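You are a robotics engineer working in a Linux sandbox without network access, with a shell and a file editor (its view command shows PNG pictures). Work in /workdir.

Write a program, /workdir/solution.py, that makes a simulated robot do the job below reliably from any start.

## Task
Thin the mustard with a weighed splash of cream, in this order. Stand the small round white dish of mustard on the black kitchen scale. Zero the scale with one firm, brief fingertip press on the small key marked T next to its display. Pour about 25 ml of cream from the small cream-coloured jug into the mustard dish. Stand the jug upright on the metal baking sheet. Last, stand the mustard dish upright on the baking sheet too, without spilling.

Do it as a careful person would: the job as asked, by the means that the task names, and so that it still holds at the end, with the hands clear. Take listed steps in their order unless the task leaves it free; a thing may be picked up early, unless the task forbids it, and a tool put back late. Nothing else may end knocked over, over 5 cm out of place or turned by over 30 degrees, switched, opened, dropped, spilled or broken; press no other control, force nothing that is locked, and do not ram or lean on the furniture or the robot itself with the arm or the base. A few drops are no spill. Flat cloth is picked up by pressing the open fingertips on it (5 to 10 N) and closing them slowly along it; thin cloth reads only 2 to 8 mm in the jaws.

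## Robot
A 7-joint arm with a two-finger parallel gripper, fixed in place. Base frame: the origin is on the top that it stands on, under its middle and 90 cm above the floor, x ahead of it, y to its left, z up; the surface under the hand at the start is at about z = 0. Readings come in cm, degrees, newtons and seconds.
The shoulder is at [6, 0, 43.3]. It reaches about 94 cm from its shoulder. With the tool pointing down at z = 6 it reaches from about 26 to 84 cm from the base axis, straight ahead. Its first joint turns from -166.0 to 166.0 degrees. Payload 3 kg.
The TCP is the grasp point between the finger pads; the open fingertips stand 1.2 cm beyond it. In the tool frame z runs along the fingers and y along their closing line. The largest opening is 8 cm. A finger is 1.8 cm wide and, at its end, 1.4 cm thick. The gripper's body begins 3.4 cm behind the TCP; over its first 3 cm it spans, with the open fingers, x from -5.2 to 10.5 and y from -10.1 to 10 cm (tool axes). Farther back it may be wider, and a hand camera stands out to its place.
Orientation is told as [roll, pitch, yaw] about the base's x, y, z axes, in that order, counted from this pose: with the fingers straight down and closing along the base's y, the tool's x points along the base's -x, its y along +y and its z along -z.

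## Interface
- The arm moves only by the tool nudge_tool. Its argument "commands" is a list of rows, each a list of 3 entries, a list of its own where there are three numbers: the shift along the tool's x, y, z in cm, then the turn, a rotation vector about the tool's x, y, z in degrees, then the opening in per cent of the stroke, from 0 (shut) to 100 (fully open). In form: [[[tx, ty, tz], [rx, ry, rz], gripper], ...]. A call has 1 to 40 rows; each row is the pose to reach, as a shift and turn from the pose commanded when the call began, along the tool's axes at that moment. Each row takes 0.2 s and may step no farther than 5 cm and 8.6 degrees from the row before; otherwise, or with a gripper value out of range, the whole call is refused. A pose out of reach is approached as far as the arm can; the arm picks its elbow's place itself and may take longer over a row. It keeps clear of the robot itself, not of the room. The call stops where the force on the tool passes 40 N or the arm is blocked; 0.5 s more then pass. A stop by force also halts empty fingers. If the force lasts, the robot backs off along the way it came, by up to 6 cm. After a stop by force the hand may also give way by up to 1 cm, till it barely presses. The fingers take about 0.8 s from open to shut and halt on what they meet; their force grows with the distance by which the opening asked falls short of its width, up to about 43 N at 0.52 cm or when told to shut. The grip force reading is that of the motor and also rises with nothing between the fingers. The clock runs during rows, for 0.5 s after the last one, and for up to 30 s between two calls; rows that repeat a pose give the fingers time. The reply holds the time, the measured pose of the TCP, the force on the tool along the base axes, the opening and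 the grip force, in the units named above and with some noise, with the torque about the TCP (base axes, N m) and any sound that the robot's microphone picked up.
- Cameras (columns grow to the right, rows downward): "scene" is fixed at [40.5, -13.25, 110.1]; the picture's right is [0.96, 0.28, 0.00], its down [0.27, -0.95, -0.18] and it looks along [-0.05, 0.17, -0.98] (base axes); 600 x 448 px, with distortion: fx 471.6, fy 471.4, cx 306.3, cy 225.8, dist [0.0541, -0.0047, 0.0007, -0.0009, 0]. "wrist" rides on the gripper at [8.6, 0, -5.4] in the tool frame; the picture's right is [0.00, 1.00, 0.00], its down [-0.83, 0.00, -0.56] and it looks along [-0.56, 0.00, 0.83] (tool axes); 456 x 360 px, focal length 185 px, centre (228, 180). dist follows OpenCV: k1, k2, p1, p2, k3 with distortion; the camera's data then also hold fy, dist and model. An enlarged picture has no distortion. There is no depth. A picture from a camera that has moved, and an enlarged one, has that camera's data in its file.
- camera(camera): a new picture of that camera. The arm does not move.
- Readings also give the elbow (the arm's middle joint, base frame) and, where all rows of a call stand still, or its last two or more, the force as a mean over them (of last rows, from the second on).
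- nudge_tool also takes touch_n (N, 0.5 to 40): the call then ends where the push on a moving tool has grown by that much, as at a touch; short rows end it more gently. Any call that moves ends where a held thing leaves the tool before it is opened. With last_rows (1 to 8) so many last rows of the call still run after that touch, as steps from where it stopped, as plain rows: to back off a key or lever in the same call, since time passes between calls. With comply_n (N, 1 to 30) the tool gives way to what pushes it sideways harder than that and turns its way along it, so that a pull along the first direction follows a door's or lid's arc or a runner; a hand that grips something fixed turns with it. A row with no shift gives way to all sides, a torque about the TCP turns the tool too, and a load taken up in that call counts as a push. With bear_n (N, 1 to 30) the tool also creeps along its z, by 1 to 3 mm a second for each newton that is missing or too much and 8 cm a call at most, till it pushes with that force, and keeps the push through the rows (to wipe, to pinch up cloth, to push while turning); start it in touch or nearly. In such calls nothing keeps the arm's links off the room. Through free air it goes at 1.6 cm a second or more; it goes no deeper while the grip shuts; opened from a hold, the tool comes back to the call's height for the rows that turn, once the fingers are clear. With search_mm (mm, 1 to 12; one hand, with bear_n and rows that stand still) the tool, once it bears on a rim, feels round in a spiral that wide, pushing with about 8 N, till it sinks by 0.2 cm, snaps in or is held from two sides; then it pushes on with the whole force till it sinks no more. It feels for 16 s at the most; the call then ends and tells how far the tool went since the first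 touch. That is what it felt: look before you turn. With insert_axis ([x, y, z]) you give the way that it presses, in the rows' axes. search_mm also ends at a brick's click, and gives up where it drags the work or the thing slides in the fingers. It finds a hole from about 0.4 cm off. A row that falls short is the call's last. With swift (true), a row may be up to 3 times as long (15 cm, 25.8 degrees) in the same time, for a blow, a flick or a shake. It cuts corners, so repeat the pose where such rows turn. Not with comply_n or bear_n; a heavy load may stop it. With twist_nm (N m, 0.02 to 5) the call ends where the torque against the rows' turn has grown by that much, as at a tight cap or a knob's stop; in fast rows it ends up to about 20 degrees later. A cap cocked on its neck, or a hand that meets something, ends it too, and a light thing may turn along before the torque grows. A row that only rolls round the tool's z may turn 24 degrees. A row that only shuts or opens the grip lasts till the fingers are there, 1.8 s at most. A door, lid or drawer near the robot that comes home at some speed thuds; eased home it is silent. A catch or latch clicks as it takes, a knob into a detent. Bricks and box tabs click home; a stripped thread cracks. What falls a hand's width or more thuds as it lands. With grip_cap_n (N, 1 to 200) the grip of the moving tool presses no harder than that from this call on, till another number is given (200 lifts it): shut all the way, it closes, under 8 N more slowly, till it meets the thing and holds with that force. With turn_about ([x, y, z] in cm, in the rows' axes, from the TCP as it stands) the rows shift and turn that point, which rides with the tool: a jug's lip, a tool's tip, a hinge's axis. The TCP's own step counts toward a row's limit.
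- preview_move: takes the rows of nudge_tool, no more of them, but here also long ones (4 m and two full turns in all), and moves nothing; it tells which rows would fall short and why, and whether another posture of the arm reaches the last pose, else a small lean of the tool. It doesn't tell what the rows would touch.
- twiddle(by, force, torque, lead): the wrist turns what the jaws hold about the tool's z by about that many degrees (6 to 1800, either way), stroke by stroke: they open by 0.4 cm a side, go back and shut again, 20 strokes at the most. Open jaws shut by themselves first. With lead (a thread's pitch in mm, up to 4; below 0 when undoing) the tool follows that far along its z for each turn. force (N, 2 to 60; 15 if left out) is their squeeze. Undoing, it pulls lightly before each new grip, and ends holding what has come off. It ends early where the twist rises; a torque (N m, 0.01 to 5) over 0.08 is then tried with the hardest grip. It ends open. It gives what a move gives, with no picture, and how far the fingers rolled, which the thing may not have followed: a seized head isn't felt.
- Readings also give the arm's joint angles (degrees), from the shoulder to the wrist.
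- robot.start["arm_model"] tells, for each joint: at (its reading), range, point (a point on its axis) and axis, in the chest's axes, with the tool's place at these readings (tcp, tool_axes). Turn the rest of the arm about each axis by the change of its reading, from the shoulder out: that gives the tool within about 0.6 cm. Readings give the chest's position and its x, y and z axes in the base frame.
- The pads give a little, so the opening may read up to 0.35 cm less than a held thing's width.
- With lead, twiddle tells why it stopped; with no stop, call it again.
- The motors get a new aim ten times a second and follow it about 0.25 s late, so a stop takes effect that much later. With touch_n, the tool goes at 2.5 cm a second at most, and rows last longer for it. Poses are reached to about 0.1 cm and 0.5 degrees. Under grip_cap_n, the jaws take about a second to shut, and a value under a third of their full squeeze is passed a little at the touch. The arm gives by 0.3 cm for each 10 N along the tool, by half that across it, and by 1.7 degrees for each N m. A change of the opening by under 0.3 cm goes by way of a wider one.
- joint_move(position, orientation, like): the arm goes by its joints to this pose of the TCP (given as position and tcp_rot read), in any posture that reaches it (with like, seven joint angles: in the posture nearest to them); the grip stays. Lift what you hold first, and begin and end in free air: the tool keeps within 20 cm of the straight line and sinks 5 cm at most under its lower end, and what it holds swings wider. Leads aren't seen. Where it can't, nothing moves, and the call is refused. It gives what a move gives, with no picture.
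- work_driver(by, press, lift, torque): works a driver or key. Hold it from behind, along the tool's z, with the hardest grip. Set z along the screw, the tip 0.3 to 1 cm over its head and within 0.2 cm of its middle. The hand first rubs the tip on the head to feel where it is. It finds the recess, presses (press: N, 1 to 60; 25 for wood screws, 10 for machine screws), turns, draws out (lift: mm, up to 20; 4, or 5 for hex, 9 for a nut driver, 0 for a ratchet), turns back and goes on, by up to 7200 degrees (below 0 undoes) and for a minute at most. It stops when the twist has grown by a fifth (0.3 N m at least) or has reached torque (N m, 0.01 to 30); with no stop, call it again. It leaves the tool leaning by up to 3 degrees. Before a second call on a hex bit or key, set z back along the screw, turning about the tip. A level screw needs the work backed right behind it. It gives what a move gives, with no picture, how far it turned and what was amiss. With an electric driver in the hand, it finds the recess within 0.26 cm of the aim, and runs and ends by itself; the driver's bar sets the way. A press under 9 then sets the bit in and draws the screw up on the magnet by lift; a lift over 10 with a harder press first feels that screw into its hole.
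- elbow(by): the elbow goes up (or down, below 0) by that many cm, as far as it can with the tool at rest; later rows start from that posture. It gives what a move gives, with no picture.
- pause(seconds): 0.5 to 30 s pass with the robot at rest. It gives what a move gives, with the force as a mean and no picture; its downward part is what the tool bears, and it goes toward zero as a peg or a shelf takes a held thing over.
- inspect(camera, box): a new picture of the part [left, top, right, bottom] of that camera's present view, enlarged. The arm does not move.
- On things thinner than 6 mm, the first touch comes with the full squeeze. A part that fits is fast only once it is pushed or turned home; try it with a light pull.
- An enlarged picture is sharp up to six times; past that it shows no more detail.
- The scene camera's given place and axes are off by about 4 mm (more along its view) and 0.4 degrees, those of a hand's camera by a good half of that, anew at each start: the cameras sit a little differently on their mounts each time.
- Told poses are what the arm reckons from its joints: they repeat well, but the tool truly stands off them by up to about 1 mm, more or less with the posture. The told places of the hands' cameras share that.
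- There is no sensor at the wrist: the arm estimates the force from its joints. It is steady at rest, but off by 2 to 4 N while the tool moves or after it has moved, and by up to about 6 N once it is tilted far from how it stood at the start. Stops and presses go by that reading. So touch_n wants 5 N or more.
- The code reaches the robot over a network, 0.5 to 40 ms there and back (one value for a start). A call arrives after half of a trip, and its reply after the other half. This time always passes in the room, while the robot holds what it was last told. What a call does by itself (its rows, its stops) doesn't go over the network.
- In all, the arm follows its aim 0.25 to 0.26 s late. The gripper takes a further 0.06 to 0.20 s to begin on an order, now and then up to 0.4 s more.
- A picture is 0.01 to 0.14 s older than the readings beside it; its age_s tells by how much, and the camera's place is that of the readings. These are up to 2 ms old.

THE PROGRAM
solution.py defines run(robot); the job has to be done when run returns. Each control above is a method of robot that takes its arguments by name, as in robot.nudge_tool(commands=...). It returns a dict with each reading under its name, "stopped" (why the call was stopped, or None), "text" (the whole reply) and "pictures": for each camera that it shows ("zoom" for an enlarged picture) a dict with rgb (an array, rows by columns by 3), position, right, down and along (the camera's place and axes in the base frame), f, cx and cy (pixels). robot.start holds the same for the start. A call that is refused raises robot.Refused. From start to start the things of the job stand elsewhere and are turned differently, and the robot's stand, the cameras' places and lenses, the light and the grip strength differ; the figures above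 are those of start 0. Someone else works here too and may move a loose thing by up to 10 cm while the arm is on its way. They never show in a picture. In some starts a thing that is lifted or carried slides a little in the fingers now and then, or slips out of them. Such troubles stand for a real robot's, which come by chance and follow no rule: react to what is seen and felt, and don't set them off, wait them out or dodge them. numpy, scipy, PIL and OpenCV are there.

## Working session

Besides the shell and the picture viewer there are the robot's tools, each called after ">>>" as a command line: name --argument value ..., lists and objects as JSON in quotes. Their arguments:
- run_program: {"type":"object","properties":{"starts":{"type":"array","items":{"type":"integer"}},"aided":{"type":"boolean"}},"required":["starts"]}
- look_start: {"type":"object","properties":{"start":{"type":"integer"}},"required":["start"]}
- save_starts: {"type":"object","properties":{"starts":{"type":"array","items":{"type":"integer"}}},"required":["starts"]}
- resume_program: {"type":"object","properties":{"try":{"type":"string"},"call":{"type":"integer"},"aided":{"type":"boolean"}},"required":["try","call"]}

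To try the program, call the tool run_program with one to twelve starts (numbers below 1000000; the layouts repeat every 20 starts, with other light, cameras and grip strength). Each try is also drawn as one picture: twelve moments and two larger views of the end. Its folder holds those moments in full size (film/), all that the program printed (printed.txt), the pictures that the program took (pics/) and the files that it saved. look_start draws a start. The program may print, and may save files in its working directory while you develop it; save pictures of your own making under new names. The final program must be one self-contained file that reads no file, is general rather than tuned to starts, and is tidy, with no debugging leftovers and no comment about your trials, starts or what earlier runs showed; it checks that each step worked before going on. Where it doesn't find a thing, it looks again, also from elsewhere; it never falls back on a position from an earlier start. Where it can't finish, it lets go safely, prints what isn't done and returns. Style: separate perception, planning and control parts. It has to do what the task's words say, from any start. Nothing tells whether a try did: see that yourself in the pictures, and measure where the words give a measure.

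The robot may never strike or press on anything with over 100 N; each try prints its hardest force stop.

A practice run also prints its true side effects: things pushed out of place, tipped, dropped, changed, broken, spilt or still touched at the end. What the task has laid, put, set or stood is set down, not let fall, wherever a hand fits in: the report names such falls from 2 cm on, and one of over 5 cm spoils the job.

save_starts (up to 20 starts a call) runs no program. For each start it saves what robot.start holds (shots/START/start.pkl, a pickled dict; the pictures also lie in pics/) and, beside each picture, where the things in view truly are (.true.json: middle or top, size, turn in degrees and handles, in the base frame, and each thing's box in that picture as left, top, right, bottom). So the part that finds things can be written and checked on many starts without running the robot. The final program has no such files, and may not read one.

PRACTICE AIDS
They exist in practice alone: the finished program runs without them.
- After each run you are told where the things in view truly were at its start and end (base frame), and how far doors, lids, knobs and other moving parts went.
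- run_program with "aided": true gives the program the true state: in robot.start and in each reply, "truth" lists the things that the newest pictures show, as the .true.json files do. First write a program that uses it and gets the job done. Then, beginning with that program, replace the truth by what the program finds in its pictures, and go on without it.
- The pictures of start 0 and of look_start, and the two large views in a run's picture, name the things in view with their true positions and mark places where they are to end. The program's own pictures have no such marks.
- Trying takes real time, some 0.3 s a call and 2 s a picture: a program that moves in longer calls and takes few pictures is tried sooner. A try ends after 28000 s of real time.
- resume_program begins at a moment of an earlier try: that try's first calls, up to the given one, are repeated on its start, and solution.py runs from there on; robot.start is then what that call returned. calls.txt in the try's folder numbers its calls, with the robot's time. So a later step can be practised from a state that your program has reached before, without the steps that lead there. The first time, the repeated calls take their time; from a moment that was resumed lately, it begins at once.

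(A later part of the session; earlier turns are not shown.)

```bash
cd /workdir/dev; cat p2_perception.py
```

```text
# ---------------------------------------------------------------------------------------------------------------------
# Perception. Things are found by laying their outlines over the edges in a picture of the wrist camera.
# ---------------------------------------------------------------------------------------------------------------------

def edge_field(rgb):
    """For each pixel, how clear an edge is (0 to about 1) and twice the angle of its normal, as two channels."""
    shade = cv2.GaussianBlur(np.log(rgb + 25.0), (0, 0), 0.7)
    slope = (cv2.Sobel(shade, -1, 1, 0) + 1j * cv2.Sobel(shade, -1, 0, 1)) / 8
    square = (slope ** 2).mean(2)
    strength = np.abs(square).astype(np.float32)
    field = square / (0.5 * strength + cv2.GaussianBlur(strength, (0, 0), 2.0) + 0.018 ** 2)
    return np.dstack([field.real, field.imag]).astype(np.float32)


def edge_along(run):
    """What edge_field holds on a clear edge that runs along these vectors."""
    x, y = run[..., 0], run[..., 1]
    return np.stack([y * y - x * x, -2 * x * y], -1) / np.maximum(x * x + y * y, 1e-12)[..., None]


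class View:
    """A picture with its camera. Hulls (convex clouds of points) that stand in the way are masked out."""

    def __init__(self, picture, eye_shift=0.0, hulls=()):
        self.rgb = np.asarray(picture["rgb"], np.float32)
        self.eye = np.asarray(picture["position"], float) + eye_shift
        self.axes = np.array([picture["right"], picture["down"], picture["along"]], float)
        self.f, self.centre = picture["f"], np.array([picture["cx"], picture["cy"]])
        self.clear = self.outside(hulls)
        self.fields = {}

    def outside(self, hulls):
        """An image that is 1 where none of these hulls shows, and 0 elsewhere."""
        image = np.ones(self.rgb.shape[:2], np.float32)
        for hull in hulls:
            cv2.fillConvexPoly(image, cv2.convexHull(np.round(self.pixels(hull)).astype(np.int32)), 0.0)
        return cv2.erode(image, np.ones((5, 5), np.uint8), borderValue=0)

    def pixels(self, points):
        seen = (np.asarray(points) - self.eye) @ self.axes.T
        return seen[..., :2] / np.maximum(seen[..., 2:], 0.05) * self.f + self.centre

    def sample(self, image, points):
        """The image's values at a row or a grid of points; zero outside the picture."""
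        values = cv2.remap(image, np.atleast_3d(self.pixels(points).T).T.astype(np.float32), None, cv2.INTER_LINEAR)
        return values.reshape(np.shape(points)[:-1] + image.shape[2:])

    def colours(self, points):
        """Red, green and blue of those of the points that are in view."""
        seen = self.sample(self.clear, points) > 0.5
        return self.sample(self.rgb, points)[seen].T + 1.0 if seen.any() else np.ones((3, 1))

    def field(self, blur):
        if not self.fields:
            self.fields[0] = edge_field(self.rgb) * self.clear[..., None]
        if blur not in self.fields:
            self.fields[blur] = cv2.GaussianBlur(self.fields[0], (0, 0), blur)
        return self.fields[blur]

    def traced(self, shape, pose, count=160):
        """Strokes spread evenly over what the picture shows of an outline, their length in pixels, and their share of it."""
        pairs = shape.outline(pose.own(self.eye))
        seen = self.sample(self.clear, pose(pairs.mean(1))) > 0.5
        run = np.cumsum(seen * np.linalg.norm(np.diff(self.pixels(pose(pairs)), axis=1)[:, 0], axis=1))
        lengths = np.linalg.norm(pairs[:, 1] - pairs[:, 0], axis=1)
        return pairs[np.searchsorted(run, (np.arange(count) + 0.5) / count * run[-1])], run[-1], lengths @ seen / lengths.sum()

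    def agreement(self, pairs, blur=0):
        """For sets of strokes (sets x strokes x 2 x 3): how well each set lies on edges that run its way."""
        ends = self.pixels(pairs)
        field = cv2.remap(self.field(blur), ends.mean(-2).astype(np.float32), None, cv2.INTER_LINEAR)
        return (field * edge_along(ends[..., 1, :] - ends[..., 0, :])).sum(-1).mean(-1)


@dataclass
class Match:
    pose: Pose
    score: float
    share: float


def fit(view, shape, start, spread, about=np.zeros(3), rounds=9, crowd=300):
    """Move an outline onto the picture's edges by drawing ever narrower crowds of poses round the best ones.

    spread: how far off start may be, as a shift ahead, aside and up, and a yaw and a pitch about its point about.
    """
    random = np.random.default_rng(0)
    spread = np.asarray(spread, float)

    def moved(steps):
        axes = turned(start.yaw + steps[..., 3], start.pitch + steps[..., 4])
        return Pose(start(about), start.yaw)(steps[..., :3]) - axes @ about, axes

    def pose_at(step):
        return Pose(moved(step)[0], start.yaw + step[3], start.pitch + step[4])

    middle, scatter = np.zeros(5), np.eye(5)
    for _ in range(rounds):
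        pairs = view.traced(shape, pose_at(middle * spread))[0]
        draws = random.multivariate_normal(middle, scatter, crowd)
        origins, axes = moved(draws * spread)
        placed = (pairs.reshape(-1, 3) @ axes.transpose(0, 2, 1) + origins[:, None]).reshape(crowd, -1, 2, 3)
        wander = np.median(view.pixels(placed[:, ::8, 0]).std(0).max(-1))
        blur = max(b for b in (0, 1, 2, 4) if b <= wander / 2)
        best = draws[np.argsort(-view.agreement(placed, blur))[:crowd // 15]]
        middle, scatter = best.mean(0), 1.3 * np.cov(best.T) + 0.06 * scatter
    pose = pose_at(middle * spread)
    pairs, _, share = view.traced(shape, pose)
    return Match(pose, float(view.agreement(pose(pairs)[None])[0]), share)


def settle(view, shape, pose):
    """The match next to a rough pose of a thing that stands upright."""
    return fit(view, shape, pose, (shape.place_doubt, shape.place_doubt, 0.0, shape.yaw_doubt, 0.0), rounds=8, crowd=180)


def rough_poses(view, shape, around, reach, count):
    """The likeliest poses of a thing's rim within reach of a point on what it stands on."""
    cell = 0.25 if len(shape.yaws) == 1 else 0.4
    half = int(span(shape.rim).max() / cell) + 1
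    ticks = np.arange(-int(reach / cell) - half, int(reach / cell) + half + 1) * cell
    ground = around + np.dstack([*np.meshgrid(ticks, ticks), np.zeros((len(ticks),) * 2)])
    level = ground + shape.rim[..., 2].mean() * UP
    clear = cv2.erode(view.sample(view.clear, level), np.ones((3, 3), np.uint8))
    field = cv2.GaussianBlur(edge_field(view.sample(view.rgb, level)) * clear[..., None], (0, 0), 0.8)
    scores = []
    for yaw in shape.yaws:
        pairs = Pose(np.zeros(3), yaw)(shape.rim)
        column, row = np.round(pairs.mean(1)[:, :2] / cell).astype(int).T + half
        kernel = np.zeros((2 * half + 1, 2 * half + 1, 2), np.float32)
        np.add.at(kernel, (row, column), edge_along(pairs[:, 1] - pairs[:, 0]))
        scores.append(sum(cv2.filter2D(field[..., k], -1, kernel[..., k], borderType=cv2.BORDER_CONSTANT) for k in (0, 1)))
    score, yaw = np.max(scores, 0), np.take(shape.yaws, np.argmax(scores, 0))
    possible = (span(ground - around) < reach) & (span(ground - SHOULDER) > 16.0) & (span(ground - SHOULDER) < 88.0)
    peaks = (score == cv2.dilate(score, np.ones((9, 9), np.uint8))) & (score > 0) & possible
    order = np.argsort(-score[peaks])[:count]
    return [Pose(p, float(y)) for p, y in zip(ground[peaks][order], yaw[peaks][order])]


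def best_turn(view, shape, place):
    """The yaw at which a round thing's handle and spout account for the most edges."""
    def gain(pose):
        pairs, length, _ = view.traced(shape, pose)
        return (view.agreement(pose(pairs)[None], 1)[0] - 0.15) * length

    return max((Pose(place, turn) for turn in shape.turns), key=gain)


def coloured_right(view, shape, pose):
    """Whether the colours fit: mustard in a white dish, a pale window in a dark scale, a grey sheet."""
    def blueness(points):
        _, green, blue = view.colours(pose(points))
        return blue / green

    def greens(points):
        return view.colours(pose(points))[1]

    if shape is DISH:
        rim = np.median(blueness(ring(3.85, 2.85)))
        return rim > 0.62 and np.percentile(blueness(np.vstack([ring(r, 1.0) for r in (0.8, 1.8, 2.8)])), 15) < 0.87 * rim
    if shape is SCALE:
        window = oblong(1.8, 5.2, 0.1, 0.0, 0.3) + SCALE.display.middle
        return np.median(greens(window)) > 1.3 * np.percentile(greens(oblong(19.5, 14.0, 1.0, 1.8, 1.0)), 25)
    if shape is SHEET:
        return np.percentile(blueness(box(np.arange(-15, 16, 2), np.arange(-9, 10, 2), (0.4,))), 30) > 0.72
    return True


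def locate(view, shape, around, reach):
    """The best match of a thing standing upright within reach of a point on its support, or None."""
    found = []
    for pose in rough_poses(view, shape, around, reach, 4):
        match = settle(view, shape, pose)
        if len(shape.turns) > 1 and match.score > 0.3:
            match = settle(view, shape, best_turn(view, shape, match.pose.p))
        if match.score > shape.least_score and match.share > 0.55 and coloured_right(view, shape, match.pose):
            found.append(match)
    return max(found, key=lambda match: match.score, default=None)


def close_match(view, shape, pose):
    """A vessel's match next to its known pose, in a view from close by. A handle may be off by its own width."""
    return max((fit(view, shape, Pose(pose.p, pose.yaw + turn), (0.4, 0.4, 0.0, shape.yaw_doubt, 0.0))
                for turn in np.unique(shape.yaw_doubt * np.array([-3.5, 0.0, 3.5]))), key=lambda match: match.score)


def still_there(view, shape, pose):
    """Whether what little shows of a large thing fits its old pose, and fits no other pose nearby clearly better."""
    old = settle(view, shape, pose)
    others = (settle(view, shape, other) for other in rough_poses(view, shape, pose.p, 12.0, 2))
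    return old.score > shape.least_score and not any(
        other.score > old.score + 0.1 and span(other.pose.p - old.pose.p) > 2.0 for other in others)


def camera_offset(picture, tool, opening):
    """How far the camera sits off its told place, in the tool's frame, from where the picture shows the fingers."""
    match = fit(View(picture), Hand(opening), tool, (0.3, 0.3, 0.3, 0.0, 0.0))
    return -tool.own(match.pose.p), match.score


def gripped_pose(view, shape, expected):
    """Where a thing stands once the fingers have shut on it."""
    return fit(view, shape, expected, (0.15, 0.08, 0.1, 0.5, 0.0))


def held_pose(view, shape, expected, pivot):
    """Where a thing hangs in the fingers. It may have sunk between them, and swung about the point that they pinch."""
    pivot = expected.own(pivot)
    found = []
    for sink, swing in [(0.0, 0.0), (0.6, 0.0)] + [(0.0, swing) for swing in shape.swings]:
        axes = turned(expected.yaw, expected.pitch + swing)
        start = Pose(expected(pivot) - sink * UP - axes @ pivot, expected.yaw, expected.pitch + swing)
        found.append(fit(view, shape, start, (0.02, 0.03, 0.2, 0.4, 2.5), pivot, rounds=6, crowd=160))
    return max(found, key=lambda match: match.score - 0.001 * abs(match.pose.pitch - expected.pitch))


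def table_cover(view, ground, hulls):
    """For a grid of points on the table's level: which are in view beside these hulls, show wood, and show clutter."""
    red, green, blue = np.moveaxis(view.sample(cv2.GaussianBlur(view.rgb, (0, 0), 0.8), ground) + 1.0, -1, 0)
    seen = (view.sample(view.clear * view.outside(hulls), ground) > 0.99) & (span(ground - view.eye) < 0.9 * view.eye[2])
    wood = seen & (red > 35) & (blue < 0.56 * red) & (green > 0.5 * red) & (green < 0.9 * red)
    floor = red < 0.35 * np.median(np.r_[red[wood], 100.0])
    clutter = cv2.morphologyEx((seen & ~wood & ~floor).astype(np.uint8), cv2.MORPH_OPEN, np.ones((3, 3), np.uint8))
    return seen, wood, clutter > 0


FONT = """
..+####+.. ...+##+... ..+####+.. ..+####+.. .....###+. .########. ..+####+.. +########+ ..+####+.. ..+####+.. ...........
.+######+. .+####+... .+######+. .#######+. ....+###+. .#####+++. .+######+. +########+ .###++###. .+######+. ...........
.###..+##. .##+##+... +##+..+##. +##+..+##. ...+####+. .##+...... .##+..+#+. ......+##. .##+..+##+ .##+..+##. ....++.....
.##+...##+ .+..##+... .++...+##. .++...+##. ...##+##+. .##+...... +##....... .....+##+. .##+..+##+ +##....##+ ..+####+##+
.##+...##+ ....##+... ......+##. ......###. ..+#+.##+. .##+++++.. +##.+++... .....##+.. .##+..+##. +##....##+ ..###++###+
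+##+...##+ ....##+... .....+##+. ...+###+.. ..##..##+. .#######+. +#######+. ....+##... ..######.. .##+..+##+ .+##+..+##+
+##+...##+ ....##+... ....+##+.. ...+###+.. .##+..##+. .##+++###+ +###++###. ....##+... .+######+. .###++###+ .+##....##+
+##+...##+ ....##+... ...+##+... ....++###. +#+...##+. ......+##+ +##+..+##+ ...+##.... .##+..+##+ ..####+##+ .+##....##+
.##+...##+ ....##+... ..###+.... ......+##+ ####+####+ .......##+ +##....##+ ...###.... +##....##+ ...++..##+ .+##....##+
.##+..+##. ....##+... .+##+..... +##....##+ ########## +++....##+ +##+..+##+ ...##+.... +##....##+ ......+##. .+##....##+
.+##+.###. ...+##+... +###+++++. +##+++###+ ......##+. +##+..+##. .###++###. ..+##+.... +##+..+##+ .##+..##+. .+##+..+##+
..######+. +########+ +########+ .+######+. ......##+. .+######+. .+######+. ..+##..... .+######+. .+######.. ..+####+##+
...+##+... .+++++++++ ++++++++++ ..+###++.. ......+++. ..++##++.. ...+##++.. ..+#+..... ..++##++.. ..++##+... ...++++.##+
.......... .......... .......... .......... .......... .......... .......... .......... .......... .......... ........##+
.......... .......... .......... .......... .......... .......... .......... .......... .......... .......... ..##+..+##.
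.......... .......... .......... .......... .......... .......... .......... .......... .......... .......... ..+######+.
.......... .......... .......... .......... .......... .......... .......... .......... .......... .......... ....++++...
"""


def glyph(index):
    rows = [line.split()[index] for line in FONT.strip().splitlines()]
    levels = np.array([[".+#".index(mark) for mark in row] for row in rows], np.float32)
    return cv2.GaussianBlur(cv2.resize(np.pad(levels, ((1, 0), (0, 0))), None, fx=2, fy=2), (0, 0), 0.7)


def number_in(grey):
    """The number in a straightened picture of the display, in which a digit is 20 pixels wide; None if unclear."""
    grey = cv2.GaussianBlur(grey, (0, 0), 0.8) + 1.0
    ink = np.pad(1.0 - grey / cv2.morphologyEx(grey, cv2.MORPH_CLOSE, np.ones((11, 11))), 6)
    _, clearness, _, (column, row) = cv2.minMaxLoc(cv2.matchTemplate(ink, glyph(10), cv2.TM_CCOEFF_NORMED))
    # The text is centred, so the place of the unit tells how many digits there are and whether a minus leads them.
    off, count, sign = min((abs(48 + 10 * n + 6 * (s < 0) - column), n, s) for n, s in product((1, 2, 3), (1, -1)))
    if clearness < 0.6 or off > 2 or row < 1:
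        return None
    number = 0
    for left in column - 10 - 20 * np.arange(count, 0, -1):
        cell = ink[row - 1:row + 37, left - 2:left + 23]
        fits = np.array([cv2.matchTemplate(cell, glyph(digit), cv2.TM_CCOEFF_NORMED).max() for digit in range(10)])
        second, first = np.sort(fits)[-2:]
        if first < 0.72 or 1 - second < 1.3 * (1 - first):
            return None
        number = 10 * number + int(fits.argmax())
    return sign * number


def read_display(view, scale):
    """The grams that the scale shows in an enlarged picture; None if they are partly hidden or unclear."""
    match = fit(view, SCALE.display, scale, (0.3, 0.3, 0.1, 1.0, 0.0), SCALE.display.middle, rounds=7, crowd=120)
    y, x = np.meshgrid((48.5 - np.arange(98)) * 0.0585, (19.5 - np.arange(40)) * 0.0585)
    window = match.pose(SCALE.display.middle + np.dstack([x, y, 0 * x]))
    if view.sample(view.clear, window[4:-4, 8:-8]).min() < 0.5:
        return None
    return number_in(view.sample(view.rgb, window).mean(2))
```

```bash
cd /workdir/dev; cat p3_planning.py
```

```text
# ---------------------------------------------------------------------------------------------------------------------
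# Planning. A height map of the table rates grasps, places and routes.
# ---------------------------------------------------------------------------------------------------------------------

HOVER = 13.5            # with the TCP this high, the empty hand clears everything on the table
CLEARANCE = 2.6         # kept under a carried thing, which may sag in the fingers
CLUTTER_HEIGHT = 6.0    # taken for anything on the table that isn't a thing of the job
EASY_REACH = 36.0       # nearer to the shoulder than this, the arm has to swing its elbow aside
GROUND = np.dstack(np.meshgrid(np.arange(-30.0, 101.0), np.arange(-80.0, 91.0), 0.0))
SEARCH_SPOTS = SHOULDER + 38.0 * heading(np.array([35.0, -25.0, 80.0, -70.0, 5.0]))

# The way of the jug's lip: for each tilt, how far it is short of the dish's middle and above the dish's foot.
POUR_TILTS = 0.0, 30.0, 48.0, 56.0, 62.0
POUR_SHORT = 9.2, 4.5, 2.0, 0.8, 0.5
POUR_HEIGHT = 12.5, 10.7, 8.6, 7.4, 6.6
POUR_SIDES = 58.0, -58.0, 68.0, -68.0  # yaws of the jug against the scale's that keep the display in view


@dataclass(frozen=True)
class Pinch:
    """How a thing is taken."""
    points: tuple   # where the TCP may go, in the thing's frame
    leans: tuple    # how far the hand may lean back from it, the best first
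    opening: float  # to come down with, in per cent
    widths: tuple   # the least and the most that the shut jaws then read
    play: float     # how far the thing may slide before it has to be taken anew


# The dish is taken by its wall, the jug by the top of its handle. Leaning back keeps the display in view while pouring.
PINCHES = {DISH: Pinch(((0.0, 4.0, 2.9), (0.0, -4.0, 2.9)), (0.0,), 30.0, (0.25, 0.8), 0.55),
           JUG: Pinch(((-5.95, 0.0, 8.1),), (8.0, 0.0), 50.0, (0.95, 1.6), 0.75)}


@dataclass(frozen=True)
class Hold:
    """How a thing sits in the fingers: its foot in the hand's frame, and its swing about their closing line."""
    shape: Vessel
    foot: np.ndarray
    swing: float = 0.0

    def thing_at(self, hand):
        return Pose(hand(self.foot), hand.yaw, hand.pitch + self.swing)

    def hand_at(self, thing):
        pitch = thing.pitch - self.swing
        return Pose(thing.p - turned(thing.yaw, pitch) @ self.foot, thing.yaw, pitch)

    @cached_property
    def hand(self):
        """The hand in the thing's frame."""
        return self.hand_at(Pose(np.zeros(3)))

    @cached_property
    def wrist(self):
        return self.hand(25.0 * UP)

    @cached_property
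    def underside(self):
        return np.vstack([self.shape.underside, self.hand(Hand.underside)])

    @property
    def looseness(self):
        """About 0 for a fresh hold, and over 1 once the thing has slid or swung so far that it should be taken anew."""
        pinch = PINCHES[self.shape]
        return max(np.linalg.norm(self.hand.p - pinch.points, axis=1).min() / pinch.play, (self.swing - 8.0) / 13.0)


def cells(points):
    """Column and row in GROUND of each point."""
    return np.round(points[..., :2] - GROUND[0, 0, :2]).astype(np.int32)


def widened(grid, margin):
    return cv2.dilate(grid.astype(np.float32), cv2.getStructuringElement(cv2.MORPH_ELLIPSE, (2 * margin + 1,) * 2))


def height_map(hulls):
    heights = np.zeros(GROUND.shape[:2], np.float32)
    for hull in sorted(hulls, key=lambda hull: hull[:, 2].max()):
        cv2.fillConvexPoly(heights, cv2.convexHull(cells(hull)), float(hull[:, 2].max()))
    return heights


class Terrain:
    """A height map, widened by a narrow, a middling and a broad margin."""

    def __init__(self, heights):
        self.maps = np.array([widened(heights, margin) for margin in (1, 2, 4)])

    def depths(self, points):
        """For each margin and each cloud of points, how deep its deepest point lies in the terrain."""
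        column, row = np.moveaxis(np.clip(cells(points), 0, np.array(GROUND.shape[1::-1]) - 1), -1, 0)
        return (self.maps[:, row, column] - points[..., 2]).max(-1)

    def crowding(self, points):
        return np.array([12.0, 4.0, 1.0]) @ np.clip(self.depths(points), 0.0, 2.0)


class Scene:
    """What has been seen of the table: the poses of the job's things that stand on it, bare wood, and clutter."""

    def __init__(self):
        self.poses = {}
        self.bare = np.zeros(GROUND.shape[:2], bool)
        self.clutter = np.zeros(GROUND.shape[:2], bool)

    def hulls(self, without=None):
        return [PLATFORM] + [pose(hull) for shape, pose in self.poses.items() if shape is not without for hull in shape.hulls]

    def terrain(self, without=None):
        return Terrain(np.maximum(height_map(self.hulls(without)), CLUTTER_HEIGHT * self.clutter))

    def note_cover(self, seen, wood, clutter):
        covered = height_map(self.hulls()) > 0
        self.bare = np.where(seen, wood, self.bare) & ~covered
        self.clutter = np.where(seen, clutter, self.clutter) & ~covered

    def distrust_around(self, shape):
        """Stop counting on bare wood where this thing may have been moved to."""
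        self.bare &= widened(height_map([self.poses[shape](hull) for hull in shape.hulls]), 10) == 0

    def over(self, point, support, margin=0.0):
        """Whether a point lies over the floor of the scale or the sheet, at least margin inside its edge."""
        return (support in self.poses and
                bool(np.all(np.abs(self.poses[support].own(point) - support.floor)[:2] < support.floor_size / 2 - margin)))

    def stands_on(self, shape, support):
        return shape in self.poses and self.over(self.poses[shape].p, support, 3.5)

    def under(self, point):
        """The point beneath this one on which a vessel would stand."""
        return point * FLAT + UP * max([support.floor[2] for support in (SCALE, SHEET) if self.over(point, support)] + [0.0])

    def spots_on(self, support, shape):
        """Where to stand a thing: on the pan away from the display, or on one half of the sheet, near its middle."""
        if support is SCALE:
            return self.poses[SCALE](SCALE.floor + [[2.0, 0.0, 0.0]])
        spots = self.poses[SHEET](box((-8.0, 8.0), (-3.0, 0.0, 3.0), (SHEET.floor[2],)))
        room = span(spots - self.poses[JUG if shape is DISH else DISH].p)
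        return spots[room >= min(14.0, room.max())]

    def bare_spots(self, near):
        """The nearest places on the table with room for a thing."""
        spots = GROUND[::2, ::2][widened(~self.bare, 6)[::2, ::2] == 0]
        return spots[np.argsort(span(spots - near))[:60]]


def wound(yaw, point):
    """The same heading, counted so that the wrist can turn to it at this point."""
    middle = bearing(point - SHOULDER) + 45.0
    return middle + wrap(yaw - middle)


def strain(points, yaws):
    """How awkward the arm finds it to have its wrist at these points, with the hand at these yaws."""
    reach, twist = span(points - SHOULDER), yaws - bearing(points - SHOULDER)
    return (0.4 * np.maximum(EASY_REACH - reach, 0.0) + 0.4 * np.maximum(reach - 70.0, 0.0) +
            0.01 * np.abs(twist) + 0.2 * np.maximum(np.abs(twist - 45.0) - 135.0, 0.0))


def stance_cost(terrain, hold, thing):
    return terrain.crowding(thing(hold.underside)) + strain(thing(hold.wrist), thing.yaw)


def lookout(spot, height):
    """The hand's pose that has its camera at this height, looking at a spot on the table."""
    reach, yaw = span(spot - SHOULDER), bearing(spot - SHOULDER)
    eye_reach = np.clip(reach - 6.0, 30.0, 48.0)
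    pitch = Hand.camera_lean - np.degrees(np.arctan2(reach - eye_reach, height))
    return Pose(SHOULDER + eye_reach * heading(yaw) + height * UP - turned(yaw, pitch) @ Hand.camera, yaw, pitch)


def hovering(hand, height=HOVER):
    return Pose(hand.p * FLAT + height * UP, hand.yaw, hand.pitch)


def plan_travel(start, goal):
    """The way of the empty hand between two poses above the things: out from the base, round it, and in again."""
    def polar(pose):
        return np.array([span(pose.p - SHOULDER), pose.p[2], bearing(pose.p - SHOULDER), pose.yaw, pose.pitch])

    def at_least(values, reach, height):
        return np.r_[np.maximum(values[:2], (reach, height)), values[2:]]

    a, b = polar(start), polar(goal)
    corners = [a, at_least(a, EASY_REACH, 0.0), at_least(a, EASY_REACH, 16.0),
               at_least(b, EASY_REACH, 16.0), at_least(b, EASY_REACH, 0.0), b]
    steps = np.vstack([np.linspace(one, other, 16) for one, other in zip(corners, corners[1:])])
    return [Pose(SHOULDER + reach * heading(side) + z * UP, yaw, pitch) for reach, z, side, yaw, pitch in steps]


def plan_grasp(scene, shape):
    """The hold to take on a thing, and the thing's pose with the yaw that the hand then has."""
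    terrain, pose, pinch = scene.terrain(shape), scene.poses[shape], PINCHES[shape]
    holds = [Hold(shape, -turned(0.0, lean) @ point, lean) for point in pinch.points for lean in pinch.leans]
    yaws = np.arange(0.0, 360.0, 10.0) if shape is DISH else [pose.yaw]
    grasps = [(hold, Pose(pose.p, wound(yaw, Pose(pose.p, yaw)(hold.wrist)))) for hold in holds for yaw in yaws]
    return min(grasps, key=lambda grasp: stance_cost(terrain, *grasp) + pinch.leans.index(grasp[0].swing))


def plan_place(scene, hold, now, spots):
    """The best pose on one of these spots for a thing that is now in the hand."""
    terrain = scene.terrain()
    places = [Pose(spot, now.yaw + turn) for spot in spots for turn in np.arange(-120.0, 121.0, 15.0)]
    return min(places, key=lambda place: stance_cost(terrain, hold, place) + 0.1 * span(place.p - now.p)
               + 0.012 * abs(place.yaw - now.yaw))


def plan_route(scene, hold, start, goal):
    """The legs along which to carry a thing upright till it hangs over the goal: straight up, then a low, level curve."""
    terrain = scene.terrain()
    midway = Pose((start.p + goal.p) / 2, bearing(goal.p - start.p))
    t = np.linspace(0.0, 1.0, 41)

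    def route(lead, bend, haste):
        places = np.stack([(1 - t) ** 2, 2 * t * (1 - t), t ** 2], 1) @ [start.p, midway([lead, bend, 0.0]), goal.p] * FLAT
        yaws = start.yaw + (goal.yaw - start.yaw) * (t + haste * t * (1 - t))
        cloud = hold.underside @ turned(yaws).transpose(0, 2, 1) + places[:, None]
        height = max(terrain.depths(cloud)[0].max(), goal.p[2]) + CLEARANCE
        cost = (span(np.diff(places, axis=0)).sum() + 6.0 * height + abs(haste) +
                3.0 * terrain.crowding(cloud + (height - 1.0) * UP).mean() +
                10.0 * strain(places + turned(yaws) @ hold.wrist, yaws).mean())
        return cost, places + height * UP, yaws

    options = product((-12.0, 0.0, 12.0), np.arange(-42.0, 43.0, 6.0), (-1.0, 0.0, 1.0))
    _, places, yaws = min((route(*option) for option in options), key=lambda rated: rated[0])
    effort = np.cumsum(np.maximum(span(np.diff(places, axis=0)) / 16.0, np.abs(np.diff(yaws)) / 70.0))
    cuts = 1 + np.searchsorted(effort, np.linspace(0.0, effort[-1], int(effort[-1]) + 2)[1:-1])
    return [[Pose(places[k], yaws[k]) for k in leg] for leg in np.split(np.arange(len(t)), np.r_[1, cuts + 1]) if len(leg)]


def plan_presses(scene):
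    """Poses of the shut hand with its fingertips on the scale's key, the best first."""
    terrain, scale = scene.terrain(), scene.poses[SCALE]
    point = scale(SCALE.key) + Hand.tip * UP
    hands = [Pose(point, wound(scale.yaw + turn, point)) for turn in (0.0, 35.0, -35.0, 70.0, -70.0)]
    return sorted(hands, key=lambda hand: terrain.crowding(hand(Hand.underside)) + strain(hand.p, hand.yaw))


def stand_by(scene, side):
    """Where the jug waits before a pour from this side, so that the camera sees the dish past it."""
    dish = scene.poses[DISH].p
    yaw = wound(scene.poses[SCALE].yaw + side, dish)
    return Pose(Pose(dish, yaw)([-7.0, 12.0 * np.sign(side), 0.0]), yaw)


def pouring(dish, tilt):
    """The jug's pose at this tilt, pouring along the x axis of the dish's pose."""
    lip = dish([-np.interp(tilt, POUR_TILTS, POUR_SHORT), 0.0, np.interp(tilt, POUR_TILTS, POUR_HEIGHT)])
    return Pose(lip - turned(dish.yaw, tilt) @ JUG.lip, dish.yaw, tilt)
```

```bash
cd /workdir/dev; cat p4_control.py
```

```text
# ---------------------------------------------------------------------------------------------------------------------
# Control. Any step that goes amiss raises Trouble; the job then frees the hand, looks again and takes up what is left.
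# ---------------------------------------------------------------------------------------------------------------------

# Paces: top speeds in cm/s and degrees/s.
BRISK, STEADY, GENTLE, CREEP = (22.0, 38.0), (12.0, 30.0), (6.0, 15.0), (1.6, 5.0)
ROW_TIME, ROWS_PER_CALL = 0.2, 40
TOOL_AXES = np.diag([-1.0, 1.0, -1.0])  # the robot's tool frame within the hand's frame used here

CREAM_GRAMS, CREAM_SLACK = 25, 2        # cream weighs about 1 g per ml
GRAMS_PER_DEGREE = 5.0                  # what more tilt yields once the cream runs
SAFE_TILT, DRY_TILT, STEEPEST_TILT = 46.0, 56.0, 88.0
EMPTY = 0.15                            # shut jaws that read less hold nothing
MOST_TROUBLES = 12


class Trouble(Exception):
    """A step did not go as planned."""


class DeadEnd(Exception):
    """The job can't be finished."""


class Arm:
    """Moves the hand through poses, and checks that it got there."""

    def __init__(self, robot):
        self.robot, self.grip = robot, 100.0
        self.take(robot.start)

    def take(self, reply):
        self.reply, self.width, self.joints = reply, reply["gripper_width"], reply["joint angles"]
        self.axes = Rotation.from_euler("xyz", reply["tcp_rot"], degrees=True).as_matrix()
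        position, x, y = np.array(reply["position"], float), self.axes[:, 0], self.axes[:, 1]
        rough_yaw = bearing(position - SHOULDER) - self.joints[6]
        yaw = rough_yaw + wrap(bearing(y) - 90.0 - rough_yaw)
        self.pose = Pose(position, yaw, np.degrees(np.arctan2(-x[2], x @ heading(yaw))))

    def nudge(self, poses, **guards):
        """One call with a row for each pose; tells whether it was stopped."""
        tool = self.axes @ TOOL_AXES
        rows = [[((pose.p - self.pose.p) @ tool).tolist(),
                 Rotation.from_matrix(tool.T @ pose.axes @ TOOL_AXES).as_rotvec(degrees=True).tolist(), self.grip]
                for pose in poses]
        self.take(self.robot.nudge_tool(commands=rows, **guards))
        return bool(self.reply["stopped"])

    def glide(self, poses, pace, **guards):
        """Go through the poses with an eased start and end; tells whether the arm was stopped on the way."""
        knots = np.array([[*pose.p, pose.yaw, pose.pitch] for pose in [self.pose, *poses]])
        steps = np.diff(knots, axis=0)
        times = np.maximum(np.linalg.norm(steps[:, :3], axis=1) / pace[0], np.linalg.norm(steps[:, 3:], axis=1) / pace[1])
        clock = np.r_[0.0, np.cumsum(times + 1e-6)]
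        t = np.r_[np.linspace(0.0, 1.0, int(1.5 * clock[-1] / ROW_TIME) + 2)[1:], 1.0]
        eased = np.stack([np.interp(t * t * (3 - 2 * t) * clock[-1], clock, column) for column in knots.T], -1)
        rows = [Pose(values[:3], *values[3:]) for values in eased]
        return any(self.nudge(rows[k:k + ROWS_PER_CALL], **guards) for k in range(0, len(rows), ROWS_PER_CALL))

    def move(self, poses, pace, **guards):
        if self.glide(poses, pace, **guards):
            raise Trouble(self.reply["stopped"])
        goal = poses[-1]
        if np.linalg.norm(goal.p - self.pose.p) > 0.8 or np.abs(goal.axes - self.pose.axes).max() > 0.06:
            raise Trouble("the arm fell short of its aim")

    def set_grip(self, opening):
        self.grip = opening
        self.take(self.robot.nudge_tool(commands=[[[0.0] * 3, [0.0] * 3, opening]]))

    def pause(self, seconds):
        self.take(self.robot.pause(seconds=seconds))

    def rise(self, height=HOVER):
        if self.pose.p[2] < height - 0.5:
            self.glide([hovering(self.pose, height)], STEADY)

    def travel(self, goal, opening):
        """Take the empty hand to a pose above the things."""
        self.rise()
        self.grip = opening
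        self.move(plan_travel(self.pose, goal), BRISK)

    def soar(self, goal):
        """Take the open hand to a pose high above the table, and get the arm out of any twisted posture on the way."""
        if abs(self.joints[4]) > 90.0:
            self.rise(30.0)
            self.straighten(goal)
        self.travel(goal, 100.0)
        if abs(self.joints[2]) > 35.0 or abs(self.joints[4]) > 60.0:
            self.straighten(goal)

    def straighten(self, goal):
        """Go to a pose by the joints, to end with the elbow up and the wrist straight."""
        upright = [float(bearing(goal.p - SHOULDER)), 10.0, 0.0, 130.0, 0.0, 60.0, 0.0]
        orientation = Rotation.from_matrix(goal.axes).as_euler("xyz", degrees=True)
        with suppress(self.robot.Refused):
            self.take(self.robot.joint_move(position=goal.p.tolist(), orientation=orientation.tolist(), like=upright))


class Camera:
    """Takes views with the wrist camera, with the hand masked out and the camera's place corrected."""

    def __init__(self, robot, arm):
        self.robot, self.arm = robot, arm
        self.offset, self.trust = np.zeros(3), 0.5
        self.first_view, self.first_hand = self.view_of(robot.start["pictures"]["wrist"]), arm.pose

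    def view_of(self, picture, hulls=()):
        hand = self.arm.pose
        if self.arm.width > 7.5:
            offset, score = camera_offset(picture, hand, self.arm.width)
            if score > self.trust:
                self.offset, self.trust = offset, score
        return View(picture, hand.axes @ self.offset, [hand(hull) for hull in Hand(self.arm.width).hulls] + list(hulls))

    def view(self, hulls=()):
        return self.view_of(self.robot.camera(camera="wrist")["pictures"]["wrist"], hulls)

    def close_up(self, point, radius, hulls=()):
        """An enlarged view of what lies round a point, or None if the point is out of the picture."""
        corners = self.first_view.pixels(self.first_hand(self.arm.pose.own(point + ring(radius, 0.0))))
        size = self.first_view.rgb.shape[1::-1]
        if np.any(corners.mean(0) < 0) or np.any(corners.mean(0) > size):
            return None
        frame = np.clip([corners.min(0), corners.max(0)], 0, size).astype(int).ravel().tolist()
        return self.view_of(self.robot.inspect(camera="wrist", box=frame)["pictures"]["zoom"], hulls)


class Worker:
    """The skills that the job is made of: looking, picking, carrying, setting down and reading the scale."""

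    def __init__(self, robot):
        self.arm = Arm(robot)
        self.camera = Camera(robot, self.arm)
        self.scene = Scene()
        self.hold = None
        self.doubted = set()

    @property
    def load(self):
        """The pose of the held thing."""
        return self.hold.thing_at(self.arm.pose)

    def load_hulls(self):
        return [self.load(hull) for hull in self.hold.shape.hulls] if self.hold else []

    def find(self, view, shape, around, reach):
        """A thing's match in a view; a vessel is taken to stand on whatever lies beneath it."""
        support = self.scene.under if shape in PINCHES else (lambda point: point * FLAT)
        match = locate(view, shape, support(around), reach)
        if match and abs(support(match.pose.p)[2] - match.pose.p[2]) > 0.1:
            match = locate(view, shape, support(match.pose.p), 3.0)
        return match

    def look_down(self, spot, height):
        self.arm.soar(lookout(spot, height))
        return self.camera.view()

    def survey(self):
        """Look over the whole table, from further places too while a thing is missing."""
        earlier, scores, views = dict(self.scene.poses), {}, []
        for spot in SEARCH_SPOTS:
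            views.append(self.look_down(spot, 52.0))
            for shape in THINGS:
                match = self.find(views[-1], shape, spot, 50.0)
                if match and match.score > scores.get(shape, 0.0):
                    known = shape in earlier and span(earlier[shape].p - match.pose.p) < 1.0
                    self.scene.poses[shape], scores[shape] = earlier[shape] if known else match.pose, match.score
            if len(views) > 1 and len(scores) == len(THINGS):
                break
        self.scene.poses = {shape: self.scene.poses[shape] for shape in scores}
        for view in views:
            self.scene.note_cover(*table_cover(view, GROUND, self.scene.hulls()))
        missing = [shape for shape in THINGS if shape not in scores]
        if missing:
            raise DeadEnd("found no upright " + " and no ".join(shape.name for shape in missing))

    def observe(self, *wanted):
        """Look down on these things to learn just where they are, and note any other thing in view that has moved."""
        view = self.look_down(self.scene.poses[wanted[0]].p, 38.0)
        for shape in THINGS:
            before = self.scene.poses[shape].p
            match = self.find(view, shape, before, 14.0)
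            if match and (shape in wanted or match.score > 0.6 and span(match.pose.p - before) > 2.0):
                self.scene.poses[shape] = match.pose
            elif shape in wanted:
                raise Trouble(f"the {shape.name} is not where it was")
        self.scene.note_cover(*table_cover(view, GROUND, self.scene.hulls()))

    def confirm(self, shape, pose):
        """A vessel's pose as seen from where the hand is now; it must not have been moved."""
        match = close_match(self.camera.view(self.load_hulls()), shape, pose)
        if match.score < shape.least_score or span(match.pose.p - pose.p) > 1.5:
            raise Trouble(f"the {shape.name} is not where it was")
        return match.pose

    def pick(self, shape):
        self.observe(shape)
        hold, pose = plan_grasp(self.scene, shape)
        self.arm.travel(hovering(hold.hand_at(pose)), PINCHES[shape].opening)
        hand = hold.hand_at(self.confirm(shape, pose))
        self.arm.move([hovering(hand)], GENTLE)
        self.arm.move([hand], GENTLE, touch_n=9.0)
        self.arm.set_grip(0.0)
        thinnest, thickest = PINCHES[shape].widths
        if not thinnest < self.arm.width < thickest:
            self.arm.set_grip(PINCHES[shape].opening)
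            raise Trouble(f"the fingers missed the {shape.name}")
        self.hold = hold
        del self.scene.poses[shape]

    def check_hold(self):
        """See whether the thing is still in the fingers, and how it hangs there."""
        shape, hand, expected = self.hold.shape, self.arm.pose, self.load
        if self.arm.width < EMPTY:
            raise Trouble(f"the {shape.name} slipped out of the fingers")
        match = held_pose(self.camera.view(), shape, expected, hand.p)
        changed = np.linalg.norm(match.pose.p - expected.p) > 0.3 or abs(match.pose.pitch - expected.pitch) > 2.5
        if changed and match.score > 0.42:
            self.hold = Hold(shape, hand.own(match.pose.p), match.pose.pitch - hand.pitch)

    def move_load(self, poses, pace, most_looseness=np.inf):
        self.arm.move([self.hold.hand_at(pose) for pose in poses], pace)
        self.check_hold()
        if self.hold.looseness > most_looseness:
            raise Trouble(f"the {self.hold.shape.name} has slid in the fingers")

    def carry(self, goal, most_looseness=np.inf):
        """Bring the held thing upright over the goal, leg by leg. On the last leg, a slide is put up with."""
        lift, *legs = plan_route(self.scene, self.hold, self.load, goal)
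        self.move_load(lift, GENTLE)
        for leg in legs:
            self.move_load(leg, STEADY, np.inf if leg is legs[-1] else most_looseness)

    def set_down(self, goal):
        """Lower the held thing till it is felt and seen to stand, and let go."""
        for _ in range(3):
            self.move_load([goal.shifted(1.2 * UP)], GENTLE)
            touched = self.arm.glide([self.hold.hand_at(goal.shifted(-0.8 * UP))], CREEP, touch_n=6.0)
            self.check_hold()
            if touched and abs(self.load.pitch) < 5.0 and self.load.p[2] < goal.p[2] + 0.6:
                return self.release()
        raise Trouble(f"the {self.hold.shape.name} would not stand")

    def release(self):
        self.scene.poses[self.hold.shape] = Pose(self.scene.under(self.load.p), self.load.yaw)
        self.arm.set_grip(PINCHES[self.hold.shape].opening)
        self.hold = None
        self.arm.rise()

    def stand_on(self, support, most_looseness=np.inf):
        """Stand the held thing on the scale or the sheet, and look whether it is there."""
        shape = self.hold.shape
        goal = plan_place(self.scene, self.hold, self.load, self.scene.spots_on(support, shape))
        self.carry(goal, most_looseness)
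        if support not in self.doubted and not still_there(self.camera.view(self.load_hulls()), support, self.scene.poses[support]):
            self.doubted.add(support)
            self.scene.distrust_around(support)
            raise Trouble(f"the {support.name} is not where it was")
        self.set_down(goal)
        self.observe(support, shape)
        if not self.scene.stands_on(shape, support):
            raise Trouble(f"the {shape.name} is not on the {support.name}")

    def free_hand(self):
        """Set down whatever is in the fingers, on bare table if that can be done, and else right where it is."""
        spots = self.scene.bare_spots(self.arm.pose.p)
        if self.hold and self.arm.width > EMPTY and len(spots):
            with suppress(Trouble, self.arm.robot.Refused):
                goal = plan_place(self.scene, self.hold, self.load, spots)
                self.carry(goal)
                self.set_down(goal)
        if self.hold and self.arm.width > EMPTY:
            below = Pose(self.scene.under(self.load.p) - UP, self.load.yaw)
            self.arm.glide([self.hold.hand_at(below)], GENTLE, touch_n=6.0)
            self.release()
        self.hold = None
        self.arm.rise()

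    def read_scale(self):
        """The grams on the display a moment from now; None if it can't be read from here."""
        scale = self.scene.poses[SCALE]
        for _ in range(3):
            self.arm.pause(0.8)
            view = self.camera.close_up(scale(SCALE.display.middle), 4.5, self.load_hulls())
            grams = read_display(view, scale) if view else None
            if grams is not None:
                return grams
        return None

    def weigh(self):
        """The grams on the display once it has settled, or None."""
        before, grams = np.inf, self.read_scale()
        for _ in range(6):
            if grams not in (None, before):
                before, grams = grams, self.read_scale()
        return grams


class Job(Worker):
    """The steps of the job. Each starts from what has been seen, so it can be taken up again after a trouble."""

    def __init__(self, robot):
        super().__init__(robot)
        self.pressed, self.zeroed, self.cream = False, False, 0
        self.sides = list(POUR_SIDES)

    @property
    def poured(self):
        return self.cream >= CREAM_GRAMS - CREAM_SLACK

    def steps_left(self):
        poured = self.poured
        steps = [("stand the mustard dish on the scale", self.dish_to_scale, poured or self.scene.stands_on(DISH, SCALE)),
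                 ("zero the scale", self.zero_scale, self.zeroed),
                 ("pour the cream", self.pour_cream, poured),
                 ("stand the jug on the baking sheet", self.jug_to_sheet, poured and self.scene.stands_on(JUG, SHEET)),
                 ("stand the dish on the baking sheet", self.dish_to_sheet, poured and self.scene.stands_on(DISH, SHEET))]
        return [(words, step) for words, step, done in steps if not done]

    def dish_to_scale(self):
        self.pick(DISH)
        self.stand_on(SCALE, 1.0)

    def weigh_over_key(self, presses):
        """The first of these pressing poses from above which the display can be read, and what it shows."""
        for hand in presses:
            self.arm.travel(hovering(hand), 0.0)
            grams = self.weigh()
            if grams is not None:
                return hand, grams
        raise Trouble("the display can't be read")

    def zero_scale(self):
        presses = plan_presses(self.scene)
        hand, grams = self.weigh_over_key(presses)
        if grams == 0 and not self.pressed:
            raise Trouble("the scale doesn't feel the dish")
        if grams != 0:
            self.arm.move([hand.shifted(0.8 * UP)], GENTLE, touch_n=9.0)
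            heights = 0.5, 0.2, -0.1, -0.4, -0.7, -1.0, 0.3, 1.8
            self.arm.nudge([hand.shifted(height * UP) for height in heights], touch_n=6.0, last_rows=2)
            self.pressed = True
            _, grams = self.weigh_over_key(presses[presses.index(hand):])
        if grams != 0:
            raise Trouble(f"the scale shows {grams} g after the press")
        self.zeroed = True

    def pour_cream(self):
        self.pick(JUG)
        waiting = stand_by(self.scene, self.sides[0])
        self.carry(waiting, 1.0)
        try:
            dish = Pose(self.confirm(DISH, self.scene.poses[DISH]).p, waiting.yaw)
        except Trouble:
            self.scene.distrust_around(SCALE)
            raise
        self.move_load([pouring(dish, 0.0)], STEADY, 1.0)
        try:
            for tilt in (30.0, SAFE_TILT, DRY_TILT):
                self.tilt_jug(dish, tilt, 1.5)
            self.meter(dish)
            self.tilt_jug(dish, SAFE_TILT)
            self.cream = self.weigh() or self.cream
        finally:
            if self.arm.width > EMPTY:
                self.tilt_jug(dish, 0.0)
        if not self.poured:
            raise Trouble(f"only {self.cream} g of cream is in the dish")

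    def tilt_jug(self, dish, tilt, most_looseness=np.inf):
        self.move_load([pouring(dish, between) for between in np.linspace(self.load.pitch, tilt, 12)[1:]], GENTLE, most_looseness)

    def meter(self, dish):
        """Tilt the jug a little further whenever the scale stands still, till the cream is in."""
        tilt = DRY_TILT
        while self.cream < CREAM_GRAMS - 1:
            grams = self.read_scale()
            if grams is None:
                self.sides.append(self.sides.pop(0))
                raise Trouble("the display can't be read")
            if grams < -CREAM_SLACK:
                raise Trouble("the dish is off the scale")
            if tilt > STEEPEST_TILT:
                raise DeadEnd("no more cream comes out of the jug")
            if grams == self.cream:
                tilt += np.clip(0.7 * (CREAM_GRAMS - grams) / GRAMS_PER_DEGREE, 0.3, 2.0)
                self.arm.move([self.hold.hand_at(pouring(dish, tilt))], CREEP)
            self.cream = grams

    def jug_to_sheet(self):
        if self.hold is None:
            self.pick(JUG)
        self.stand_on(SHEET)

    def dish_to_sheet(self):
        self.pick(DISH)
        self.stand_on(SHEET)
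        self.observe(SHEET, DISH, JUG)


def run(robot):
    job, last_trouble = Job(robot), None
    for _ in range(MOST_TROUBLES):
        try:
            job.free_hand()
            job.survey()
            while job.steps_left():
                job.steps_left()[0][1]()
            print(f"Done: {job.cream} g of cream is in the mustard; the jug and the dish stand on the baking sheet.")
            return
        except (Trouble, robot.Refused) as trouble:
            last_trouble = trouble
        except DeadEnd as dead_end:
            last_trouble = dead_end
            break
    with suppress(robot.Refused):
        job.free_hand()
    print(f"Stopped, as {last_trouble}. Not done: " + "; ".join(words for words, _ in job.steps_left()) + ".")
```

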